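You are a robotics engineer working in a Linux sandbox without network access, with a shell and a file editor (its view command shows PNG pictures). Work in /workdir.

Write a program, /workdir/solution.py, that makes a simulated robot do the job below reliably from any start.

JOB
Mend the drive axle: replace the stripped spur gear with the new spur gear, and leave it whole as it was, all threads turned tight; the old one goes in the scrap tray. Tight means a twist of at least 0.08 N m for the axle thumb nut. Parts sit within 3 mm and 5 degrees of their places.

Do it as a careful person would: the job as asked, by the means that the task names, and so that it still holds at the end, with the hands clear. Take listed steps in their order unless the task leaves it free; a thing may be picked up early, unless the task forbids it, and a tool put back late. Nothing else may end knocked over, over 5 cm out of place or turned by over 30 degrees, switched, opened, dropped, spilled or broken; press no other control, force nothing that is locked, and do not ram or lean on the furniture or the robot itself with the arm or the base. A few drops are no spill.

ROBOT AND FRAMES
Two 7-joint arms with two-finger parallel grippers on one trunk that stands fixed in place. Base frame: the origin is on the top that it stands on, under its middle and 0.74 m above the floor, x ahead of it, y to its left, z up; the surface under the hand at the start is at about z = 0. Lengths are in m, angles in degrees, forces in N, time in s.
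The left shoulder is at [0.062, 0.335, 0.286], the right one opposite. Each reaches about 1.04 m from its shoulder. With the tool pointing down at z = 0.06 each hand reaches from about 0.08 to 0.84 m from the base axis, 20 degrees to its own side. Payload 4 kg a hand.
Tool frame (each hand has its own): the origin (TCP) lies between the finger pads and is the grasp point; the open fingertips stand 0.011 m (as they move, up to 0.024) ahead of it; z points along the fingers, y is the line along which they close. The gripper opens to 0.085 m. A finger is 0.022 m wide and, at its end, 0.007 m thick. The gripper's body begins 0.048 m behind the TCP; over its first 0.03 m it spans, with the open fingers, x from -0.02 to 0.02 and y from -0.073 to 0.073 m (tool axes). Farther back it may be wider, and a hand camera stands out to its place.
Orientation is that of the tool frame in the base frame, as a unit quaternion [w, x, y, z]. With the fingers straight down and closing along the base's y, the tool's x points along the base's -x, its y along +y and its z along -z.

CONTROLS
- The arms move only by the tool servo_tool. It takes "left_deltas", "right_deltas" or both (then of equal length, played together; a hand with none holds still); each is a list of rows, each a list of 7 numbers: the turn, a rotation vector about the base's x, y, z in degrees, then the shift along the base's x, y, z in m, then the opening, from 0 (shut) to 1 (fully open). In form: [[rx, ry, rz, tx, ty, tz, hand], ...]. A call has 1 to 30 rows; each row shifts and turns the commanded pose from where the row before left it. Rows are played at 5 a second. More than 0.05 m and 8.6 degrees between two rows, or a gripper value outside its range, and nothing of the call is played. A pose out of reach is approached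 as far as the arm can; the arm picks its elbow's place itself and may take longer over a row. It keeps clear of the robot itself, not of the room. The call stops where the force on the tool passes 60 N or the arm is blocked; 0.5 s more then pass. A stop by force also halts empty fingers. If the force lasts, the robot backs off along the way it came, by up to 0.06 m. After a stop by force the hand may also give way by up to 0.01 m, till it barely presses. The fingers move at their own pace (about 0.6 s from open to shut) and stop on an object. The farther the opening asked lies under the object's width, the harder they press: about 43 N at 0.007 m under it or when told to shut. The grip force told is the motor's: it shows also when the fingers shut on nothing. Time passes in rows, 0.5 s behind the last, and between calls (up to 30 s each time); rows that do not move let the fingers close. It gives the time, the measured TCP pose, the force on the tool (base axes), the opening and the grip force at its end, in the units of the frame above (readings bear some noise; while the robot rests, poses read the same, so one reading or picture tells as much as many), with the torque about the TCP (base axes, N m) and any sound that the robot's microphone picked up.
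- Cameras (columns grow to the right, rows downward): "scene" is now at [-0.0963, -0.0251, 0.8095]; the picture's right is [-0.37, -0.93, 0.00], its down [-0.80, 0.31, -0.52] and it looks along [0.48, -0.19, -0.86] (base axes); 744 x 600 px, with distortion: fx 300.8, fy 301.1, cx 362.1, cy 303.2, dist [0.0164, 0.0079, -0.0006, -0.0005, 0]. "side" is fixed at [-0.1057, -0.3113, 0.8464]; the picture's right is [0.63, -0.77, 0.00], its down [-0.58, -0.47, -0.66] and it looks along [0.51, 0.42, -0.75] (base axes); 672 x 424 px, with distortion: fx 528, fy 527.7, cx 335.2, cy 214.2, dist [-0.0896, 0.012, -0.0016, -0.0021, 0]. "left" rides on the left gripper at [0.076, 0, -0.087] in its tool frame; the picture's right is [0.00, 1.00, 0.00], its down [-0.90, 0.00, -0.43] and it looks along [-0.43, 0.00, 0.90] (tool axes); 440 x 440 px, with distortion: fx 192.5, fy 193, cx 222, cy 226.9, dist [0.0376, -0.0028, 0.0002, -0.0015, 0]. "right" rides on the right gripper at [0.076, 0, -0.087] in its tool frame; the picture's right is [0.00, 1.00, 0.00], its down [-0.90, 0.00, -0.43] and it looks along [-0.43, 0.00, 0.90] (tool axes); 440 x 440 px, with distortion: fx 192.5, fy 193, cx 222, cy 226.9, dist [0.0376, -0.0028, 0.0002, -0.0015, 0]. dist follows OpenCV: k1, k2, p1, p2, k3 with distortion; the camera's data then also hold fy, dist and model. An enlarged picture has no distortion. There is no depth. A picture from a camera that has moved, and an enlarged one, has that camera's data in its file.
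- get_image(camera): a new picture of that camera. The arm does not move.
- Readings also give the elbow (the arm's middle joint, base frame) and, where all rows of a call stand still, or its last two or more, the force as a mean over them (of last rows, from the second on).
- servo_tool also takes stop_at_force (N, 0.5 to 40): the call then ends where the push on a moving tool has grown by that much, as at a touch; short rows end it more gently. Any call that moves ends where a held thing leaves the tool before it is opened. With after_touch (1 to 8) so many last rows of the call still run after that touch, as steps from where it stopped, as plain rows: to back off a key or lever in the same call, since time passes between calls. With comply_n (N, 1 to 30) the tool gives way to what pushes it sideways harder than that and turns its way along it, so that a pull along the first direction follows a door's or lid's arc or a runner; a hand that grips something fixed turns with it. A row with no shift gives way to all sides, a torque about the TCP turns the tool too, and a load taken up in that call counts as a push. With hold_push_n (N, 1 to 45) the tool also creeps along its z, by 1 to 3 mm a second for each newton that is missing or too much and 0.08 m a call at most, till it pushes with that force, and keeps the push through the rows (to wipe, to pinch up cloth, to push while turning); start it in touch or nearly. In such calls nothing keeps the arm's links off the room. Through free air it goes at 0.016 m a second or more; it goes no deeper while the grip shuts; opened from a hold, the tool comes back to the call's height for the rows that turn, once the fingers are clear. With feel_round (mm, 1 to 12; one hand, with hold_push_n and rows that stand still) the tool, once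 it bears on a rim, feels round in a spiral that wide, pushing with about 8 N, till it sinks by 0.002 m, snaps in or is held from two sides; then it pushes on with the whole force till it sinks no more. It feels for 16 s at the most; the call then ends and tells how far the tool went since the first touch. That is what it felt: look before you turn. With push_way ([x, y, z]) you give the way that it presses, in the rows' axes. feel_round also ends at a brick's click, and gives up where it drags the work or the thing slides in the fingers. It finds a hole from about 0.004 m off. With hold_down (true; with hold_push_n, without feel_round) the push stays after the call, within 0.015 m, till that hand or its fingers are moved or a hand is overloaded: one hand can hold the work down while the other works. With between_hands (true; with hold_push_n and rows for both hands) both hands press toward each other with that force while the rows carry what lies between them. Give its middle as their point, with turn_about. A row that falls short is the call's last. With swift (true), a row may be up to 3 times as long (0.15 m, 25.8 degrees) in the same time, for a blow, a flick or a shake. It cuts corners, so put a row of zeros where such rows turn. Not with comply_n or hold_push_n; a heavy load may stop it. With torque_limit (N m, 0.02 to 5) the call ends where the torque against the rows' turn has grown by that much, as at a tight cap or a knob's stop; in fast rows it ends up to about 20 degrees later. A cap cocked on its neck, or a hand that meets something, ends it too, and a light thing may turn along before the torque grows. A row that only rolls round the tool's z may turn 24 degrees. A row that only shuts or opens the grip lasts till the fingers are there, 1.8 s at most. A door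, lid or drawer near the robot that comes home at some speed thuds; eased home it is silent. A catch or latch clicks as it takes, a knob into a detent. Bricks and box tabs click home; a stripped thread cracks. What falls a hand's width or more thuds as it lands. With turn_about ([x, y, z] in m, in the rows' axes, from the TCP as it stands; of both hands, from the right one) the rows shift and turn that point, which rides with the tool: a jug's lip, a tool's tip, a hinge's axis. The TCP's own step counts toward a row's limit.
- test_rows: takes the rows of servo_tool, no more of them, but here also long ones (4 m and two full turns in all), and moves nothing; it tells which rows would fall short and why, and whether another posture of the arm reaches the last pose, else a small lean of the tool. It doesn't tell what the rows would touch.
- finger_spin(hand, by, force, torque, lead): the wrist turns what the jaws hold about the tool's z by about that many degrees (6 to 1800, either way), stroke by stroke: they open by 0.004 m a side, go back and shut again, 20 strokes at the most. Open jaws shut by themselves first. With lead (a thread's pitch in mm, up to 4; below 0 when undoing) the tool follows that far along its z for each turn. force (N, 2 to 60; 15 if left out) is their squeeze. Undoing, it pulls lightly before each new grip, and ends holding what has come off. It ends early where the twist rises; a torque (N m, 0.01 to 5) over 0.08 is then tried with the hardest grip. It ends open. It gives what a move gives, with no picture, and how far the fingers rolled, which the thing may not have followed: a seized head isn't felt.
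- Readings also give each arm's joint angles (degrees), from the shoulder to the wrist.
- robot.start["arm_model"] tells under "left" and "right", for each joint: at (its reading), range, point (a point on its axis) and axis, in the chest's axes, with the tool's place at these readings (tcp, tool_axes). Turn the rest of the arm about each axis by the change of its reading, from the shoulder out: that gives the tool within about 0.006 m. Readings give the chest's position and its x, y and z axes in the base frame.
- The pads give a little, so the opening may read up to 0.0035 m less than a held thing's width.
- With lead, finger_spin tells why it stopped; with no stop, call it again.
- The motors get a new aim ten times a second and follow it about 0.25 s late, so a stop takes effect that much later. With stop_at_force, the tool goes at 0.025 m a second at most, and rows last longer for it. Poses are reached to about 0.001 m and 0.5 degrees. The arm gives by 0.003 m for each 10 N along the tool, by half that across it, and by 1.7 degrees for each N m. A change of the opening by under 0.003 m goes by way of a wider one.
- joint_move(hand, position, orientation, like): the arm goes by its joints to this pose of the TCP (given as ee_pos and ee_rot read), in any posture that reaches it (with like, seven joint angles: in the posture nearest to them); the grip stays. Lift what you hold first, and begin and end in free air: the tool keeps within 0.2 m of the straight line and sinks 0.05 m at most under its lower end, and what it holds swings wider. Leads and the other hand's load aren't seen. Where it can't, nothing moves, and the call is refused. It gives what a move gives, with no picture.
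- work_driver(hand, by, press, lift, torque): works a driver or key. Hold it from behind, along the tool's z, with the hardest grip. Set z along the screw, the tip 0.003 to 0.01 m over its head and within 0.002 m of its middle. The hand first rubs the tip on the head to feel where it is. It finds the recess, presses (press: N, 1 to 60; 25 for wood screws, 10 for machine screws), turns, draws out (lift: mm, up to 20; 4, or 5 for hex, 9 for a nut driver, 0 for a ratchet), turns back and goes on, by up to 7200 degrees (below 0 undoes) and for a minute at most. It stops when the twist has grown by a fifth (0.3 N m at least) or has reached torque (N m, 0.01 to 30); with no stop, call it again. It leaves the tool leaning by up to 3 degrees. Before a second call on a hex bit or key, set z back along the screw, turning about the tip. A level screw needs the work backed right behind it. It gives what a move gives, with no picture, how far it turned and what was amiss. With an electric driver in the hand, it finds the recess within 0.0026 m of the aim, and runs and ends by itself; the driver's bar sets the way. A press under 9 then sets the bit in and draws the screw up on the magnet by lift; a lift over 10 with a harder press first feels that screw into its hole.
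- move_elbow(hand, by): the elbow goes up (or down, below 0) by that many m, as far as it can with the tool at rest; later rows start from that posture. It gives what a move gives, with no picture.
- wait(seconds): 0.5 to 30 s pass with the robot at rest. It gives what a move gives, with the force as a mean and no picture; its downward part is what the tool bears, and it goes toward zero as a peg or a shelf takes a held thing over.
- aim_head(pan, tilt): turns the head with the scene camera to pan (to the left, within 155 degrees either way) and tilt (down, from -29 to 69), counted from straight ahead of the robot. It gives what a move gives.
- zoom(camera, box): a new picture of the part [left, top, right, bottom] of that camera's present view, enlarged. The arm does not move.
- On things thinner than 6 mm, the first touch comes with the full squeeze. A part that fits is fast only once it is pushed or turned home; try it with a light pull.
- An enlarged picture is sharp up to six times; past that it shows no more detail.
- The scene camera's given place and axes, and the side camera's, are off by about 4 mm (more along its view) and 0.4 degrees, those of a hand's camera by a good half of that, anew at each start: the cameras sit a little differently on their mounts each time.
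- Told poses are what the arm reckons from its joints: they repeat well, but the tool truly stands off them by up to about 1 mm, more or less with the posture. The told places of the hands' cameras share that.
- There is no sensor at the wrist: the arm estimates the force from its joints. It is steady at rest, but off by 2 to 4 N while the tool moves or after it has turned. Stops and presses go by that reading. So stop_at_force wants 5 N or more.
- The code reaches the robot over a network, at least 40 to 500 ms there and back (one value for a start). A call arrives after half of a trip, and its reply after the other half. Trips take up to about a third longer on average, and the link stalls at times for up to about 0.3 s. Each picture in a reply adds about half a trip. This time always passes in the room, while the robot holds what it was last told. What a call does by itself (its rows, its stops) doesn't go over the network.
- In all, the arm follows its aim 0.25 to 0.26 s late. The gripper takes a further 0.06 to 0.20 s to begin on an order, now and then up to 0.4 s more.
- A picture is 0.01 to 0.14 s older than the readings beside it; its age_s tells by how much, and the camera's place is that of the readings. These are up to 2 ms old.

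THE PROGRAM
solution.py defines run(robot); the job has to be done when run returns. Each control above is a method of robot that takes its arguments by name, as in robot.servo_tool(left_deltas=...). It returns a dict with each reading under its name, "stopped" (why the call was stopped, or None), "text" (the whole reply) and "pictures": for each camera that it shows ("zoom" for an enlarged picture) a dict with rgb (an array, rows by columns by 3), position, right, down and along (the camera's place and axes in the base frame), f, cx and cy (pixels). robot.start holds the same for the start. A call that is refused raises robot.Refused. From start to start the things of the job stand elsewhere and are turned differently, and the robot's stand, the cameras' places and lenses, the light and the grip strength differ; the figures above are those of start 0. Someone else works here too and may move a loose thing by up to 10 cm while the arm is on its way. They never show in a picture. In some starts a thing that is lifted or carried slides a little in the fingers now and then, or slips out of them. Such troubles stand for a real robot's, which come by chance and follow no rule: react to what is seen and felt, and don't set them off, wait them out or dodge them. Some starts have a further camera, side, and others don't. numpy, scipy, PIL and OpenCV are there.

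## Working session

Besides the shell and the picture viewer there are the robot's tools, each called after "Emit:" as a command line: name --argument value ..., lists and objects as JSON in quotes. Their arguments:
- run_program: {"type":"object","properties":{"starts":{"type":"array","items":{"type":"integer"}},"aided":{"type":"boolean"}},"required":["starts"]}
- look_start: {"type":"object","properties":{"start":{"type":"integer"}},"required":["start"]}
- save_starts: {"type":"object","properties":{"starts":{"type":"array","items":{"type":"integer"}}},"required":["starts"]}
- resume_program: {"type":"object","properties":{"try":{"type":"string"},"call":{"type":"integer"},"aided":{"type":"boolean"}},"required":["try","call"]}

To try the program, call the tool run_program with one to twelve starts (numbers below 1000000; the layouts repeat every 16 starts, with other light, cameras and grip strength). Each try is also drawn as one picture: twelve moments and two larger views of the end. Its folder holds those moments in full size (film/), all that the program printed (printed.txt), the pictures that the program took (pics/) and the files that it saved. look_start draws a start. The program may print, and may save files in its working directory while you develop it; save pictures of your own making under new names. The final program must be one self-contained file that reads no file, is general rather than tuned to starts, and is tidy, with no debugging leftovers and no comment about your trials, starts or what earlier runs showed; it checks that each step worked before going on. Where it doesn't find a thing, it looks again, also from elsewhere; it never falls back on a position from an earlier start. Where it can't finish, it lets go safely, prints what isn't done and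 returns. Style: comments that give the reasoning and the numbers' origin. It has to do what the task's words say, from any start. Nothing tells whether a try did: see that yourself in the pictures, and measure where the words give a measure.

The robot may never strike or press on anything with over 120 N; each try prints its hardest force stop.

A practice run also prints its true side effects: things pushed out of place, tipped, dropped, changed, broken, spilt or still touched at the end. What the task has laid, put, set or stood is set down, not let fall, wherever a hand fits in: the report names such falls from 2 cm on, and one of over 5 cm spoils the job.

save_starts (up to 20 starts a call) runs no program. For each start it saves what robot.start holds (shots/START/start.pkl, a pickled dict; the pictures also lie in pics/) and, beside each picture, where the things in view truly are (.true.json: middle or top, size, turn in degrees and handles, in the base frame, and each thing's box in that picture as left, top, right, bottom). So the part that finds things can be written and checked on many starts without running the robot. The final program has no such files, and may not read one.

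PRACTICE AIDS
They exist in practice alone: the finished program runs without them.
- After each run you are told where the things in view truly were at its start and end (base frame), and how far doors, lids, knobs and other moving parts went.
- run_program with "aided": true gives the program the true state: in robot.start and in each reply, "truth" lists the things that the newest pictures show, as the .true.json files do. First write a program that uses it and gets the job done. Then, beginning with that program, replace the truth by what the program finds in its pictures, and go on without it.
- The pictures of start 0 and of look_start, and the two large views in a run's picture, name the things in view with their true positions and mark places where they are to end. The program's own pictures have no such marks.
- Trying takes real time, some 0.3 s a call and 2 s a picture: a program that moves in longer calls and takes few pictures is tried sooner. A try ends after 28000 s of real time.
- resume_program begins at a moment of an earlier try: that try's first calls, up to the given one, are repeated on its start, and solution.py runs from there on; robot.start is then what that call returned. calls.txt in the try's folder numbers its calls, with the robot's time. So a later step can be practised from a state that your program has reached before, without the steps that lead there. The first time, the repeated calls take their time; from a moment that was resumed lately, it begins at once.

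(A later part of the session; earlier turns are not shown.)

```bash
cd /workdir; ls; ls runs; wc -l src/*.py; cat src/00_head.py src/10_shapes.py
```

```text
dev
pics
runs
shots
solution.py
src
start0
002_start0
003_start0
004_start0
005_start0
006_start0
007_start0
008_start1
008_start11
008_start14
008_start2
008_start4
008_start6
009_start14
009_start4
010_start0
010_start1
011_start0
011_start1
011_start14
011_start2
012_start14
012_start2
012_start4
012_start6
   79 src/00_head.py
   94 src/10_shapes.py
  211 src/20_view.py
  200 src/30_arm.py
  118 src/40_bench.py
  623 src/50_job.py
 1325 total
"""Mend the drive axle: swap the stripped spur gear for the new one.

The axle stands upright in a clamp.  Its leaflet gives the order from below: spur gear,
drive hub, foam wheel, thrust cone, thumb nut.  One arm takes the parts off, stands them
on free bench, lays the old gear in the scrap tray and builds the axle up again.

All parts are bodies of revolution, so one tool finds them everywhere: the edges that a
part would show in some pose are matched with the edges in enlarged pictures.  Lengths
are in metres and angles in degrees, but the parts' drawings are in millimetres.
"""
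import math
from collections import namedtuple

import cv2
import numpy as np
from scipy import ndimage
from scipy.optimize import least_squares
from scipy.spatial.transform import Rotation

MM = 0.001
X, Y, Z = np.eye(3)
UPRIGHT = np.eye(3)


class Trouble(Exception):
    """A step did not work; the state of the job must be looked at anew."""


class Pose(namedtuple("Pose", "axes origin")):
    def place(self, points):
        return points @ self.axes.T + self.origin

    def then(self, other):
        return Pose(self.axes @ other.axes, self.place(other.origin))

    def inverse(self):
        return Pose(self.axes.T, -self.origin @ self.axes)

    def shifted(self, by):
        return Pose(self.axes, self.origin + by)

    def at_height(self, z):
        return Pose(self.axes, at(self.origin, z))


def turn(axis, degrees=1.0):
    return Rotation.from_rotvec(np.asarray(axis, float) * degrees, degrees=True).as_matrix()


def rotvec(matrix):
    return Rotation.from_matrix(matrix).as_rotvec(degrees=True)


def heading(vector):
    return math.degrees(math.atan2(vector[1], vector[0]))


def wrap(angle, period=360.0):
    return (angle + period / 2) % period - period / 2


def at(point, z):
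    return np.array([point[0], point[1], z], float)


def apart(a, b):
    """Distance as seen from above."""
    return math.hypot(a[0] - b[0], a[1] - b[1])


def tilt_of(axes):
    return math.degrees(math.acos(np.clip(axes[2, 2], -1, 1)))


def fingertip(opening):
    """How far the fingertips stand ahead of the TCP (gauged against the bench top)."""
    return float(np.interp(opening, [0.017, 0.027, 0.048, 0.060, 0.085],
                           [0.0244, 0.0241, 0.0220, 0.0194, 0.0113]))


# ---------------------------------------------------------------- the parts' shapes

class Shape:
    """A body of revolution about z, with its foot at z = 0.

    outlines: closed (radius, height) polygons of its cross-section;
    rings: (radius, height, weight) of the circles that show as edges;
    spots: (count, pitch radius, radius, height) of a circle of holes or dots.
    """
    CELL = 0.1 * MM

    def __init__(self, outlines, rings, spots=()):
        self.outlines, self.rings, self.spots = outlines, list(rings), list(spots)
        corners = np.concatenate(outlines) * MM
        self.radius, self.height = corners.max(axis=0)
        self.hull = np.array([r * turn(Z, angle)[0] + z * Z for r, z in corners for angle in range(0, 360, 15)])
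        self.period = 360.0 / spots[0][0] if spots else None
        solid = np.zeros((int(self.height / self.CELL) + 3, int(self.radius / self.CELL) + 3), np.uint8)
        for outline in outlines:
            cv2.fillPoly(solid, [np.round(np.array(outline) * MM / self.CELL).astype(np.int32)], 1)
        solid[0] = 0
        self.solid = cv2.erode(solid, np.ones((5, 5), np.uint8))  # an edge must not hide itself
        circles = [(0.0, 0.0, r, z, weight, int(16 + 2.5 * r)) for r, z, weight in rings]
        for count, pitch, r, z in spots:
            circles += [(pitch * math.cos(a), pitch * math.sin(a), r, z, 1.0, 14)
                        for a in np.arange(count) * 2 * math.pi / count]
        points, tangents, weights = [], [], []
        for x, y, r, z, weight, count in circles:
            a = np.arange(count) * 2 * math.pi / count
            points.append(np.stack([x + r * np.cos(a), y + r * np.sin(a), z + 0 * a], 1) * MM)
            tangents.append(np.stack([-np.sin(a), np.cos(a), 0 * a], 1))
            weights.append(np.full(count, weight))
        self.circles = [np.concatenate(v) for v in (points, tangents, weights)]
        # Outlines run up their outer side, so the rising stretches are the outer walls.
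        self.walls = [np.array([*a, *b]) * MM for outline in outlines
                      for a, b in zip(outline, outline[1:]) if b[1] - a[1] > 3]

    def edges(self, eye):
        """Points, tangents and weights of the edges that an eye at this place sees."""
        points, tangents, weights = ([v] for v in self.circles)
        for r0, z0, r1, z1 in self.walls:
            slope = (r1 - r0) / (z1 - z0)
            grazing = (r0 + slope * (eye[2] - z0)) / max(math.hypot(eye[0], eye[1]), 1e-6)
            if abs(grazing) >= 1:
                continue
            z = np.linspace(z0, z1, int(5 + (z1 - z0) / (2 * MM)))[1:-1]
            r = r0 + slope * (z - z0)
            for side in (-1, 1):
                a = math.atan2(eye[1], eye[0]) + side * math.acos(grazing)
                points.append(np.stack([r * math.cos(a), r * math.sin(a), z], 1))
                tangents.append(np.tile([slope * math.cos(a), slope * math.sin(a), 1.0], (len(z), 1)))
                weights.append(np.ones(len(z)))
        points, tangents, weights = (np.concatenate(v) for v in (points, tangents, weights))
        rays = eye - points
        rays /= np.linalg.norm(rays, axis=1, keepdims=True)
        steps = np.geomspace(0.5 * MM, self.height + 2 * self.radius, 50)
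        probes = points[:, None] + rays[:, None] * steps[:, None]
        rows = np.clip(probes[..., 2] / self.CELL, 0, len(self.solid) - 1).astype(int)
        columns = np.minimum(np.hypot(probes[..., 0], probes[..., 1]) / self.CELL, self.solid.shape[1] - 1)
        seen = ~self.solid[rows, columns.astype(int)].any(axis=1)
        return points[seen], tangents[seen], weights[seen]


def stacked(shown, hiding=()):
    """One shape from (shape, height) pairs on one axis; those hiding show no rings."""
    outlines = [[(r, z + lift / MM) for r, z in outline]
                for shape, lift in [*shown, *hiding] for outline in shape.outlines]
    rings = [(r, z + lift / MM, weight) for shape, lift in shown for r, z, weight in shape.rings]
    spots = [(*spot[:3], spot[3] + lift / MM) for shape, lift in shown for spot in shape.spots]
    whole = Shape(outlines, rings, spots)
    whole.walls = [wall + [0, lift, 0, lift] for shape, lift in shown for wall in shape.walls]
    return whole


# The drawings were measured in rectified close-ups of the parts.
NUT_SHAPE = Shape([[(6, 0), (6, 2.6), (8.8, 2.6), (8.8, 10.8), (2.9, 10.8), (2.9, 0)]],
                  [(8.9, 10.8, 1), (2.9, 10.8, 2), (8.9, 2.6, 0.7), (6, 0, 1), (2.9, 0, 2)])
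CONE_SHAPE = Shape([[(8, 0), (8, 9), (5.55, 13.8), (3.5, 13.8), (3.5, 0)]],
                   [(5.53, 13.8, 1.5), (3.52, 13.4, 1.5), (8.03, 0.1, 1), (3.5, 0, 1.5)])
WHEEL_SHAPE = Shape([[(25.9, 0), (25.9, 33.9), (16.5, 33.9), (16.5, 29.9), (5.9, 29.9), (5.9, 0)]],
                    [(18.05, 33.9, 1.5), (16.5, 33.9, 0.7), (5.9, 29.8, 1.5), (25.5, 33.1, 0.3),
                     (25.95, 1.6, 0.5), (18.05, 0, 1.5), (5.9, 0, 1.5)], [(6, 12.8, 2.3, 29.9)])
HUB_SHAPE = Shape([[(14, 0), (14, 2.4), (13.5, 3), (9, 3), (9, 11.4), (8.5, 12), (5.5, 12), (5.5, 18.3),
                    (5, 19), (4, 19), (3.5, 18.5), (3.5, 0)]],
                  [(13.9, 0.1, 1), (14, 2.4, 1), (13.5, 3.1, 0.4), (9, 3.1, 0.4), (9, 11.4, 0.8), (8.5, 11.9, 0.4),
                   (5.5, 12.3, 0.4), (5.5, 18.3, 1), (5, 19, 0.5), (3.5, 18.5, 2), (3.5, 0, 1.5)])
GEAR_SHAPE = Shape([[(23.5, 0), (23.5, 9.6), (3.6, 9.6), (3.6, 0)]],
                   [(3.6, 9.6, 1.5), (3.6, 0, 1.5)], [(8, 18, 2.1, 9.6), (8, 18, 2.1, 0)])
# From afar the teeth blur into a plain rim.
FAR_GEAR_SHAPE = Shape(GEAR_SHAPE.outlines, GEAR_SHAPE.rings + [(23.5, 10, 1), (23.5, 0, 1)], GEAR_SHAPE.spots)
SHAFT_SHAPE = Shape([[(3.17, 50), (3.17, 111), (2.4, 112), (2.4, 124.5), (1.7, 126), (0, 126), (0, 50)]],
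                    [(1.7, 126, 1), (2.4, 112, 1)])
AXLE_SHAPE = stacked([(WHEEL_SHAPE, 0.072), (NUT_SHAPE, 0.1166)], [(CONE_SHAPE, 0.102)])
```

```bash
cd /workdir; cat src/20_view.py
```

```text
# ---------------------------------------------------------------- pictures and edge fits

Fit = namedtuple("Fit", "pose match")  # match: the share of the expected edges that are there


class View:
    """An enlarged picture (these have no distortion) with its camera's pose."""

    def __init__(self, picture, tool=None, opening=0.0):
        self.rgb = picture["rgb"]
        self.size = np.array(self.rgb.shape[1::-1])
        self.f, self.centre = picture["f"], np.array([picture["cx"], picture["cy"]])
        self.told = camera_pose(picture)
        self.axes, self.eye = self.told
        self.tool, self.opening = tool, opening
        # In logarithms an edge is as strong in the hand's shadow as in full light.
        smooth = cv2.GaussianBlur(np.log(self.rgb.astype(np.float32) + 25), (0, 0), 1.0)
        self.gx = cv2.Sobel(smooth, cv2.CV_32F, 1, 0, scale=0.125)
        self.gy = cv2.Sobel(smooth, cv2.CV_32F, 0, 1, scale=0.125)
        xx, yy, xy = (self.gx ** 2).sum(2), (self.gy ** 2).sum(2), (self.gx * self.gy).sum(2)
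        self.strength = np.sqrt(xx + yy)
        self.grain = max(3.0 * float(np.median(self.strength)), 0.008)
        # The edges' doubled angle ignores which side is the brighter; clutter sums to nothing.
        self.field = np.dstack([xx - yy, 2 * xy]) / (xx + yy + self.grain ** 2)[..., None]

    def correct(self, mount):
        """Apply the mount's error: a shift in mm and a turn in degrees, in the camera's axes."""
        self.eye = self.told.origin + self.told.axes @ mount[:3] * MM
        self.axes = self.told.axes @ turn(mount[3:])
        return self

    def pixels(self, points):
        local = (points - self.eye) @ self.axes
        return self.f * local[..., :2] / np.maximum(local[..., 2:], 1e-3) + self.centre

    def on_level(self, pixels, z):
        """Where the rays of these pixels meet the level z."""
        flat = (np.asarray(pixels, float) - self.centre) / self.f
        rays = np.concatenate([flat, np.ones_like(flat[..., :1])], -1) @ self.axes.T
        return self.eye + rays * (z - self.eye[2]) / np.minimum(rays[..., 2:], -1e-3)

    def shows(self, points):
        """Which points lie in the picture and are not behind this camera's own fingers."""
        pixels = self.pixels(points)
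        shown = ((pixels > 3) & (pixels < self.size - 4)).all(axis=-1)
        if self.tool is not None:
            eye = (self.eye - self.tool.origin) @ self.tool.axes
            rays = (points - self.eye) @ self.tool.axes + 1e-9
            pad, tip = self.opening / 2 - 0.4 * MM, fingertip(self.opening)
            boxes = [[(-0.022, -0.075, -0.08), (0.022, 0.075, -0.046)]]
            for side in (-1, 1):
                boxes.append([(-0.012, side * pad, -0.05), (0.012, side * (pad + 0.009), tip + MM)])
                boxes.append([(-0.015, side * (pad + 0.006), -0.05), (0.015, side * (pad + 0.03), tip - 0.017)])
            for box in np.array(boxes):
                cuts = np.array([(corner - eye) / rays for corner in box])
                enters, leaves = cuts.min(axis=0).max(axis=-1), cuts.max(axis=0).min(axis=-1)
                shown &= (enters > leaves) | (enters > 1)
        return shown

    def expected(self, shape, pose):
        """The shape's edges in this picture: its own points, pixels, normals and weights."""
        own, tangents, weights = shape.edges((self.eye - pose.origin) @ pose.axes)
        points = pose.place(own)
        pixels = self.pixels(points)
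        along = self.pixels(points + 1e-4 * tangents @ pose.axes.T) - pixels
        normals = along[:, ::-1] * [1, -1] / (np.linalg.norm(along, axis=1, keepdims=True) + 1e-12)
        shown = self.shows(points)
        shown &= shown.mean() > 0.5  # a scrap of a shape would match almost anywhere
        return own[shown], pixels[shown], normals[shown], weights[shown]

    def nearest_edges(self, pixels, normals, reach):
        """Along each normal: how far off the likeliest edge lies, and how clear it is (0 to 1)."""
        offsets = np.arange(-reach - 1, reach + 1.1, 0.5)
        probes = (pixels[:, None] + normals[:, None] * offsets[:, None]).astype(np.float32)
        gx, gy = (cv2.remap(g, probes, None, cv2.INTER_LINEAR) for g in (self.gx, self.gy))
        across = ((gx * normals[:, :1, None] + gy * normals[:, 1:, None]) ** 2).sum(2)
        total = (gx ** 2 + gy ** 2).sum(2)
        clear = (across / (total + self.grain ** 2) * across / (total + 1e-12))[:, 1:-1]
        before, here, after = across[:, :-2], across[:, 1:-1], across[:, 2:]
        clear = clear * ((here >= before) & (here > after))
        best = np.argmax(clear * here ** 0.15 * np.exp(-0.7 * (offsets[1:-1] / reach) ** 2), axis=1)
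        before, here, after, clear = (v[np.arange(len(best)), best] for v in (before, here, after, clear))
        vertex = np.clip(0.5 * (after - before) / (2 * here - before - after + 1e-12), -1, 1)
        return offsets[1:-1][best] + 0.5 * vertex, clear

    def match(self, shape, pose):
        _, pixels, normals, weights = self.expected(shape, pose)
        if len(pixels) < 20:
            return 0.0
        return float(np.average(self.nearest_edges(pixels, normals, 1.0)[1], weights=weights))

    def sweep(self, shape, pose, reach, blur=1.5):
        """Slide the shape's edges over the picture by up to reach pixels: best score and shift."""
        _, pixels, normals, weights = self.expected(shape, pose)
        if len(pixels) < 20:
            return -1.0, np.zeros(2)
        cells = np.round(pixels).astype(int)
        low, high = cells.min(axis=0) - 5, cells.max(axis=0) + 6
        doubled = np.stack([normals[:, 0] ** 2 - normals[:, 1] ** 2, 2 * normals.prod(axis=1)], 1)
        template = np.zeros((*(high - low)[::-1], 2), np.float32)
        np.add.at(template, tuple((cells - low).T[::-1]), doubled * (weights / weights.sum())[:, None])
        reach = int(reach)
        cut = np.float32([[1, 0, reach - low[0]], [0, 1, reach - low[1]]])
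        window = cv2.warpAffine(self.field, cut, tuple(int(n) for n in high - low + 2 * reach))
        scores = cv2.matchTemplate(window, cv2.GaussianBlur(template, (0, 0), blur), cv2.TM_CCORR)
        _, score, _, where = cv2.minMaxLoc(scores)
        return score, np.array(where, float) - reach


def refine(shape, views, place, spread, reaches=(6, 4, 2.5, 2)):
    """Fit the numbers x, from zero on, so that the shape at place(x) meets the pictures' edges.

    spread says how large each number may be expected to be; it holds those that the
    pictures leave open.  Returns the fit and x.
    """
    spread = np.array(spread, float)
    x = np.zeros(len(spread))
    for reach in reaches:
        pose, found = place(x), []
        for view in views:
            own, pixels, normals, weights = view.expected(shape, pose)
            if len(own) >= 20:
                offsets, clear = view.nearest_edges(pixels, normals, reach)
                found.append((view, own, pixels + normals * offsets[:, None], normals, weights * clear))

        def misses(x):
            pose, rows = place(x), [x / spread]
            for view, own, edge, normals, weights in found:
                miss = ((view.pixels(pose.place(own)) - edge) * normals).sum(axis=1)
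                # Cauchy's loss: an edge that belongs to something else pulls little.
                rows.append(np.sign(miss) * np.sqrt(2 * weights * np.log1p((3 * miss / reach) ** 2)))
            return np.concatenate(rows)

        x = least_squares(misses, x, max_nfev=8).x
    pose = place(x)
    return Fit(pose, float(np.mean([view.match(shape, pose) for view in views]))), x


def spins(shape, pose, step):
    """The pose turned about its own axis through all that looks different."""
    angles = np.arange(0, shape.period, step) if shape.period else [0.0]
    return [Pose(pose.axes @ turn(Z, angle), pose.origin) for angle in angles]


def middle_of(shape, pose):
    return pose.origin + pose.axes[:, 2] * shape.height / 2


def resting(shape, axes, point):
    """The shape with these axes, lying on the level of a point and with its middle over it."""
    middle = axes[:, 2] * shape.height / 2
    return Pose(axes, point - at(middle, (shape.hull @ axes[2]).min()))


def slide_to_match(shape, view, poses, reach):
    """For each pose its best place within reach on its own level, the best first."""
    ranked = []
    for pose in poses:
        mark = pose.origin + pose.axes @ shape.edges((view.eye - pose.origin) @ pose.axes)[0].mean(axis=0)
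        score, shift = view.sweep(shape, pose, reach * view.f / np.linalg.norm(mark - view.eye))
        moved = view.on_level(view.pixels(mark) + shift, mark[2]) - mark
        ranked.append(Fit(Pose(pose.axes, pose.origin + moved), score))
    return sorted(ranked, key=lambda fit: -fit.match)


def locate(shape, view, pose, reach, rise=0.01, lean=0.01):
    """Find a shape near a pose; it may be rise mm off that level and lean degrees off that axis."""
    levels = np.arange(-(2 * rise // 3), 2 * rise // 3 + 1) * 3 * MM
    poses = [spun.shifted(level * Z) for level in levels for spun in spins(shape, pose, 4.0)]
    pose = slide_to_match(shape, view, poses, reach)[0].pose
    # Perspective changes with the place, so a second, short sweep follows.
    pose = slide_to_match(shape, view, spins(shape, pose, 3.0), min(reach, 3 * MM))[0].pose
    return refine(shape, [view], lambda x: Pose(turn(x[3:]) @ pose.axes, pose.origin + x[:3] * MM),
                  [3, 3, rise, lean, lean, 5])[0]



def scan(shape, view, rests, likely):
    """Search a whole picture for a shape in any of its resting poses, where likely(pose) holds."""
    hits = []
    for column in range(60, view.size[0], 110):
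        for row in range(60, view.size[1], 110):
            seed = at(view.on_level([column, row], shape.height), 0)
            if apart(seed, view.eye) < 0.9:
                reach = 70 * np.linalg.norm(seed - view.eye) / view.f
                hits += slide_to_match(shape, view, [rest.shifted(seed) for rest in rests], reach)[:3]
    poses = []
    for pose, _ in sorted(hits, key=lambda fit: -fit.match):
        if len(poses) < 8 and likely(pose) and all(apart(pose.origin, other.origin) > 0.015 for other in poses):
            poses.append(pose)
    return sorted((locate(shape, view, pose, 4 * MM) for pose in poses), key=lambda fit: -fit.match)


def camera_pose(picture):
    axes = np.array([picture["right"], picture["down"], picture["along"]]).T
    return Pose(Rotation.from_matrix(axes).as_matrix(), np.array(picture["position"], float))


def enlarge(robot, camera, lens, point, radius):
    """An enlarged picture of what lies within radius of a point given in the camera's axes."""
    depth = max(point[2], 0.02)
    flat = point[:2] / depth
    square = min(flat @ flat, 3.0)
    k1, k2 = lens.get("dist", (0, 0))[:2]
    size = np.array(lens["rgb"].shape[1::-1])
    half = size * np.clip(lens["f"] * radius * math.sqrt(1 + square) / depth / size.min(), 1 / 12, 1 / 2)
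    centre = lens["f"] * flat * (1 + k1 * square + k2 * square ** 2) + [lens["cx"], lens["cy"]]
    centre = np.clip(centre, half, size - half)
    box = [int(edge) for edge in (*(centre - half), *(centre + half))]
    return robot.zoom(camera=camera, box=box)["pictures"]["zoom"]
```

```bash
cd /workdir; cat src/30_arm.py src/40_bench.py
```

```text
# ---------------------------------------------------------------- the arm

WIDEST = 0.085
TRAVEL = 0.178  # at this height of the TCP all that it carries clears the axle's tip


def attitude(yaw, lean=0.0):
    """Tool axes: fingers down and the camera's side facing yaw; a lean raises that side."""
    return turn(Z, yaw) @ np.diag([1.0, -1.0, -1.0]) @ turn(Y, lean)


class Arm:
    """One arm: its readings, the pose it was told to take, its moves and its camera."""

    def __init__(self, robot, side):
        self.robot, self.side, self.reply = robot, side, robot.start
        self.model = {key: np.array(value, float) for key, value in robot.start["arm_model"][side].items()}
        self.chest = Pose(np.array(robot.start["chest axes"]).T, np.array(robot.start["chest position"]))
        self.shoulder = self.chest.place(self.model["point"][0])
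        self.sense = self.model["axis"][0, 2]  # the two arms count their joints in opposite senses
        self.lens = robot.start["pictures"][side]
        self.camera = self.tool.inverse().then(camera_pose(self.lens))
        self.mount = np.zeros(6)
        self.aim, self.grip = self.tool, WIDEST

    def reading(self, name):
        return np.array(self.reply[f"{self.side}_{name}"], float)

    @property
    def tool(self):
        return Pose(Rotation.from_quat(np.roll(self.reading("ee_rot"), -1)).as_matrix(), self.reading("ee_pos"))

    @property
    def opening(self):
        return float(self.reading("opening"))

    @property
    def gripping(self):
        """The fingers are never told to shut fully, so they press only with something between them."""
        return self.reading("grasp_force") > 8 and self.opening > 4 * MM

    def look(self, point, radius):
        local = self.tool.then(self.camera).inverse().place(point)
        picture = enlarge(self.robot, self.side, self.lens, local, radius)
        tool = camera_pose(picture).then(self.camera.inverse())
        return View(picture, tool, self.opening).correct(self.mount)

    # Postures

    def links(self, joints):
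        """The joints' points and axes, and the tool's pose, at these joint angles."""
        frame, points, axes = self.chest, [], []
        for axis, point, angle in zip(self.model["axis"], self.model["point"], joints - self.model["at"]):
            points.append(frame.place(point))
            axes.append(frame.axes @ axis)
            swing = turn(axis, angle)
            frame = frame.then(Pose(swing, point - swing @ point))
        return np.array(points), np.array(axes), frame.then(Pose(self.model["tool_axes"].T, self.model["tcp"]))

    def outward(self, point):
        """The yaw at which the last joint stands in the middle of its range."""
        return heading(point - self.shoulder)

    def twist(self, pose):
        return wrap(heading(pose.axes[:, 1]) + 90 - self.outward(pose.origin))

    def posture(self, pose):
        """Joint angles for a pose with the elbow straight up, or None if it is out of reach so."""
        joints = np.array([self.sense * self.outward(pose.origin), 30, 0, 100, 0, 50, self.sense * self.twist(pose)])
        free = [0, 1, 3, 4, 5, 6]
        for _ in range(25):
            points, axes, tool = self.links(joints)
            error = np.r_[pose.origin - tool.origin, np.radians(rotvec(pose.axes @ tool.axes.T))]
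            if np.abs(error).max() < MM:
                low, high = self.model["range"].T
                within = (joints > low + 5).all() and (joints < high - 5).all()
                # A straight elbow or wrist would be singular.
                return joints if within and joints[3] > 25 and joints[5] > 15 else None
            jacobian = np.hstack([np.cross(axes, tool.origin - points), axes])[free].T
            step = np.degrees(np.linalg.solve(jacobian.T @ jacobian + 1e-4 * np.eye(6), jacobian.T @ error))
            joints[free] += step * min(1.0, 20 / np.abs(step).max())
        return None

    def take_posture(self, joints, pose=None):
        pose = pose or self.links(np.array(joints, float))[2]
        try:
            self.reply = self.robot.joint_move(
                hand=self.side, position=pose.origin.tolist(), like=[float(angle) for angle in joints],
                orientation=np.roll(Rotation.from_matrix(pose.axes).as_quat(), 1).tolist())
        except self.robot.Refused:
            return False
        self.aim = self.tool
        return not self.reply["stopped"]

    def park(self):
        """Draw the hand in and up, then swing it out to its own side, high over everything."""
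        for swing in (0, 70 * np.sign(self.shoulder[1])):
            self.take_posture([self.sense * swing, -5, 0, 95, 0, 90, self.reading("joint angles")[6]])

    # Moves

    def play(self, rows, **options):
        rows = [[*map(float, row), self.grip / WIDEST] for row in rows]
        self.reply = self.robot.servo_tool(**{f"{self.side}_deltas": rows}, **options)

    def move(self, pose, step=0.04, force=None):
        """Go straight to a pose.  With a force, stop at a touch and tell whether there was one."""
        start = self.aim
        # The yaw is interpolated by itself, so that the wrist never turns through its stop.
        wound = self.sense * self.reading("joint angles")[6]
        yaws = [self.outward(start.origin) + wound + wrap(self.twist(start) - wound),
                self.outward(pose.origin) + self.twist(pose)]
        leans = [rotvec(attitude(yaw).T @ end.axes) for yaw, end in zip(yaws, (start, pose))]
        way = pose.origin - start.origin
        swing = abs(yaws[1] - yaws[0]) + np.linalg.norm(leans[1] - leans[0])
        count = max(1, math.ceil(np.linalg.norm(way) / step), math.ceil(swing / 8))
        axes = [attitude(yaw) @ turn(lean)
                for yaw, lean in zip(np.linspace(*yaws, count + 1), np.linspace(*leans, count + 1))]
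        rows = [[*rotvec(after @ before.T), *way / count] for before, after in zip(axes, axes[1:])]
        for first in range(0, count, 30):
            self.play(rows[first:first + 30], **({"stop_at_force": force} if force else {}))
            stopped = self.reply["stopped"] or ("out of reach" if "out of reach" in self.reply["text"] else None)
            if stopped and force and "force" in stopped:
                self.aim = Pose(pose.axes, start.origin + way * (way @ (self.tool.origin - start.origin)) / (way @ way + 1e-12))
                return True
            if stopped:
                self.aim = self.tool
                raise Trouble(f"the arm did not get there ({stopped})")
        self.aim = pose
        return False

    def rest(self):
        """The arm creeps for a moment after a move, and a picture is older than its readings."""
        self.play([np.zeros(6)] * 2)

    def settle(self):
        """Take out what the joints' friction has left between the aim and the tool."""
        for _ in range(3):
            miss, skew = self.aim.origin - self.tool.origin, rotvec(self.aim.axes @ self.tool.axes.T)
            if np.abs(miss).max() < 0.35 * MM and np.abs(skew).max() < 0.5:
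                return
            if np.linalg.norm(miss) > 0.02 or np.linalg.norm(skew) > 8:
                self.aim = self.tool
                raise Trouble("the arm is not where it was sent")
            self.play([0.8 * np.r_[skew, miss]] + [np.zeros(6)] * 2)

    def lower(self, z, force=7):
        """Sink to a height at 0.01 m/s, slowly enough to stop gently at a touch."""
        if self.move(self.aim.at_height(z), 2 * MM, force):
            return True
        held_back = self.tool.origin[2] > z + 2 * MM  # a touch in the last rows has not built up the force
        if held_back:
            self.move(self.aim.at_height(self.tool.origin[2]))
        return held_back

    def descend(self, pose):
        """Down through free air; a leaning hand, which needs more room, still goes by feel."""
        if tilt_of(pose.axes) > 150:
            self.move(pose, 0.025)
        elif self.move(pose, 5 * MM, 12):
            raise Trouble("something is in the hand's way")

    def rise(self):
        if self.aim.origin[2] < TRAVEL - MM:
            self.move(self.aim.at_height(TRAVEL), 0.025)

    def travel(self, pose):
        """Go up and across to above a pose."""
        self.rise()
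        above = pose.at_height(max(pose.origin[2], TRAVEL))
        self.move(above)
        self.straighten()

    def straighten(self):
        """The elbow drifts sideways as the hand turns; put it back up when it has gone far."""
        aim = self.aim
        high = aim.at_height(TRAVEL + 0.05)  # a move by the joints may sag by that much
        joints = self.posture(high)
        if joints is not None and np.abs(joints - self.reading("joint angles"))[:3].max() > 55:
            self.move(high)
            self.take_posture(joints, high)
            self.move(aim)

    def fingers(self, opening):
        self.grip = float(np.clip(opening, 0, WIDEST))
        self.rest()

    def feel(self):
        """Let a held part that bears on a rim feel its way down."""
        self.play([np.zeros(6)] * 2, hold_push_n=12, feel_round=4, push_way=[0, 0, -1])
        self.aim = Pose(self.aim.axes, self.tool.origin)

    def spin(self, degrees, **options):
        """Turn the nut between the fingers; tells why the turning stopped, if it did."""
        self.reply = self.robot.finger_spin(hand=self.side, by=degrees, **options)
        self.aim = Pose(attitude(heading(self.tool.axes[:, 0])), at(self.aim.origin, self.tool.origin[2]))
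        self.grip = 0.0 if self.gripping else self.opening
        return self.reply["stopped"] or ""


# ---------------------------------------------------------------- the bench from above

CELL = 2 * MM
GRID = np.stack(np.meshgrid(np.arange(-0.1, 0.9, CELL), np.arange(-0.7, 0.7, CELL), [0.0], indexing="ij"), -1)[:, :, 0]
TRAY_SIZE = np.array([0.110, 0.100, 0.025])
TRAY_FLOOR = 0.004


def cells(points):
    index = np.round((np.asarray(points)[..., :2] - GRID[0, 0, :2]) / CELL).astype(int)
    return tuple(np.clip(index, 0, np.array(GRID.shape[:2]) - 1).T)


def distances(point):
    return np.linalg.norm((GRID - point)[..., :2], axis=-1)


def flatten(view, layer, z=0.0, outside=0.0):
    """A layer of a picture, laid out on the grid as if all that it shows were at height z."""
    pixels = np.clip(view.pixels(GRID + z * Z), -10, 2000).astype(np.float32)
    return cv2.remap(layer.astype(np.float32), pixels, None, cv2.INTER_LINEAR, borderValue=outside)


def depth_in(mask):
    """For each cell of a mask, its distance from the mask's border."""
    return cv2.distanceTransform(mask.astype(np.uint8), cv2.DIST_L2, 5) * CELL


def drum(centre, radius, *levels):
    return np.array([at(centre, z) + radius * turn(Z, angle)[0] for z in levels for angle in range(0, 360, 30)])


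def tray_corners(tray):
    return tray.place(np.array([(x, y, z) for x in (-0.5, 0.5) for y in (-0.5, 0.5) for z in (0, 1)]) * TRAY_SIZE)


def in_tray(tray, point, margin=0.0):
    return bool((np.abs(tray.inverse().place(point)) < TRAY_SIZE / 2 - margin)[:2].all())


def cover(view, solids):
    """The pixels that these solids (convex sets of points) take up."""
    mask = np.zeros(view.size[::-1], np.uint8)
    for solid in solids:
        cv2.fillConvexPoly(mask, cv2.convexHull(np.clip(view.pixels(solid), -5000, 5000).astype(np.int32)), 1)
    return mask


def spot_tray(view, *in_front):
    """The scrap tray is the one strongly green patch of its size; None if there is none."""
    red, green, blue = cv2.split(cv2.GaussianBlur(np.log(view.rgb.astype(np.float32) + 10), (0, 0), 1.5))
    greenness = green - (red + blue) / 2
    level = 0.7 * TRAY_SIZE[2]
    seen = flatten(view, 1 - cover(view, in_front), level) * view.shows(GRID + level * Z)
    patch = seen * flatten(view, greenness > np.median(greenness) + 0.28, level)
    offsets = np.stack([*np.mgrid[-50:51, -50:51] * CELL, np.zeros((101, 101))], -1)
    best = Fit(None, 0.12 if in_front else 0.5)
    for yaw in range(0, 180, 6):
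        beyond = (np.abs(offsets @ turn(Z, yaw)) - TRAY_SIZE / 2)[..., :2].max(axis=-1)
        inside, border = np.clip(0.5 - beyond / 0.006, 0, 1), 1.0 * (np.abs(beyond - 0.012) < 0.009)
        scores = (cv2.filter2D(patch, -1, 2 * inside - border) - cv2.filter2D(seen, -1, inside)) / inside.sum()
        cell = np.unravel_index(np.argmax(scores), scores.shape)
        if scores[cell] > best.match:
            best = Fit(Pose(turn(Z, yaw), GRID[cell]), scores[cell])
    LOG("tray", round(float(best.match), 2), best.pose and best.pose.origin / MM)
    return best.pose


def hand_points(opening):
    """Points on the underside of the fingers, the gripper, its camera and the wrist, in tool axes."""
    pad, tip = opening / 2, fingertip(opening)
    finger = [(pad, tip), (pad + 0.007, tip), (pad + 0.018, tip - 0.025), (pad + 0.03, tip - 0.04)]
    points = [(x, side * y, z) for x in (-0.011, 0, 0.011) for side in (-1, 1) for y, z in finger]
    points += [(x, y, -0.048) for x in (-0.02, 0, 0.02) for y in np.linspace(-0.065, 0.065, 13)]
    points += [(x, y, -0.068) for x in (0.05, 0.065, 0.08, 0.097) for y in np.linspace(-0.025, 0.025, 5)]
    return np.vstack([points, drum(0 * X, 0.04, -0.078), drum(0 * X, 0.05, -0.12, -0.16, -0.2, -0.25), drum(0 * X, 0.11, -0.31)])


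class Bench:
    """Where a wide picture shows bare bench, and how high all else may stand.

    The bench is plain, so it is the largest region without edges.  Of the rest only the
    outline is known; it is taken to rise from there as steeply as the leaning leaflet
    does.  Known solids and the arms are entered as they are.
    """

    def __init__(self, view, solids, arms):
        limbs = []
        for arm in arms:
            joints, _, tool = arm.links(arm.reading("joint angles"))
            ends = [drum(end, 0.055, end[2] - 0.03, end[2] + 0.04) for end in (at(joints[0], 0.03), *joints, tool.origin)]
            limbs += [np.vstack(pair) for pair in zip(ends, ends[1:])]
        hidden = cover(view, solids + limbs)
        hidden = depth_in(flatten(view, hidden) < 0.5) < 0.008
        plain = flatten(view, cv2.GaussianBlur(view.strength, (0, 0), 1.5), outside=9.0) < max(view.grain, 0.02)
        regions, _ = ndimage.label(depth_in(plain & ~hidden) > 0.005)
        self.bare = regions == 1 + np.argmax(np.bincount(regions.ravel(), minlength=2)[1:])
        self.room = depth_in(self.bare)
        self.heights = np.where(hidden, 0, 2.5 * np.maximum(depth_in(~self.bare) - 0.005, 0)).astype(np.float32)
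        self.unknown = self.heights.copy()
        for solid in sorted(solids, key=lambda solid: solid[:, 2].max()):
            outline = cv2.convexHull(np.stack(cells(solid)[::-1], 1).astype(np.int32))
            cv2.fillConvexPoly(self.heights, outline, float(solid[:, 2].max()))
        # The robot keeps its hands this far from its own trunk and the arms' columns.
        for centre, radius in [(0 * X, 0.075)] + [(arm.shoulder, 0.095) for arm in arms]:
            self.heights[distances(centre) < radius] = 0.25
        self.heights = cv2.dilate(self.heights, cv2.getStructuringElement(cv2.MORPH_ELLIPSE, (7, 7)))

    def clear(self, centre, radius):
        """Take what the hand is reaching for off the map."""
        self.heights[distances(centre) < radius] = 0

    def crowding(self, tool, points):
        """How deep the hand would reach into things at this pose."""
        points = tool.place(points)
        return max(0.0, float((self.heights[cells(points)] - points[:, 2]).max()))
```

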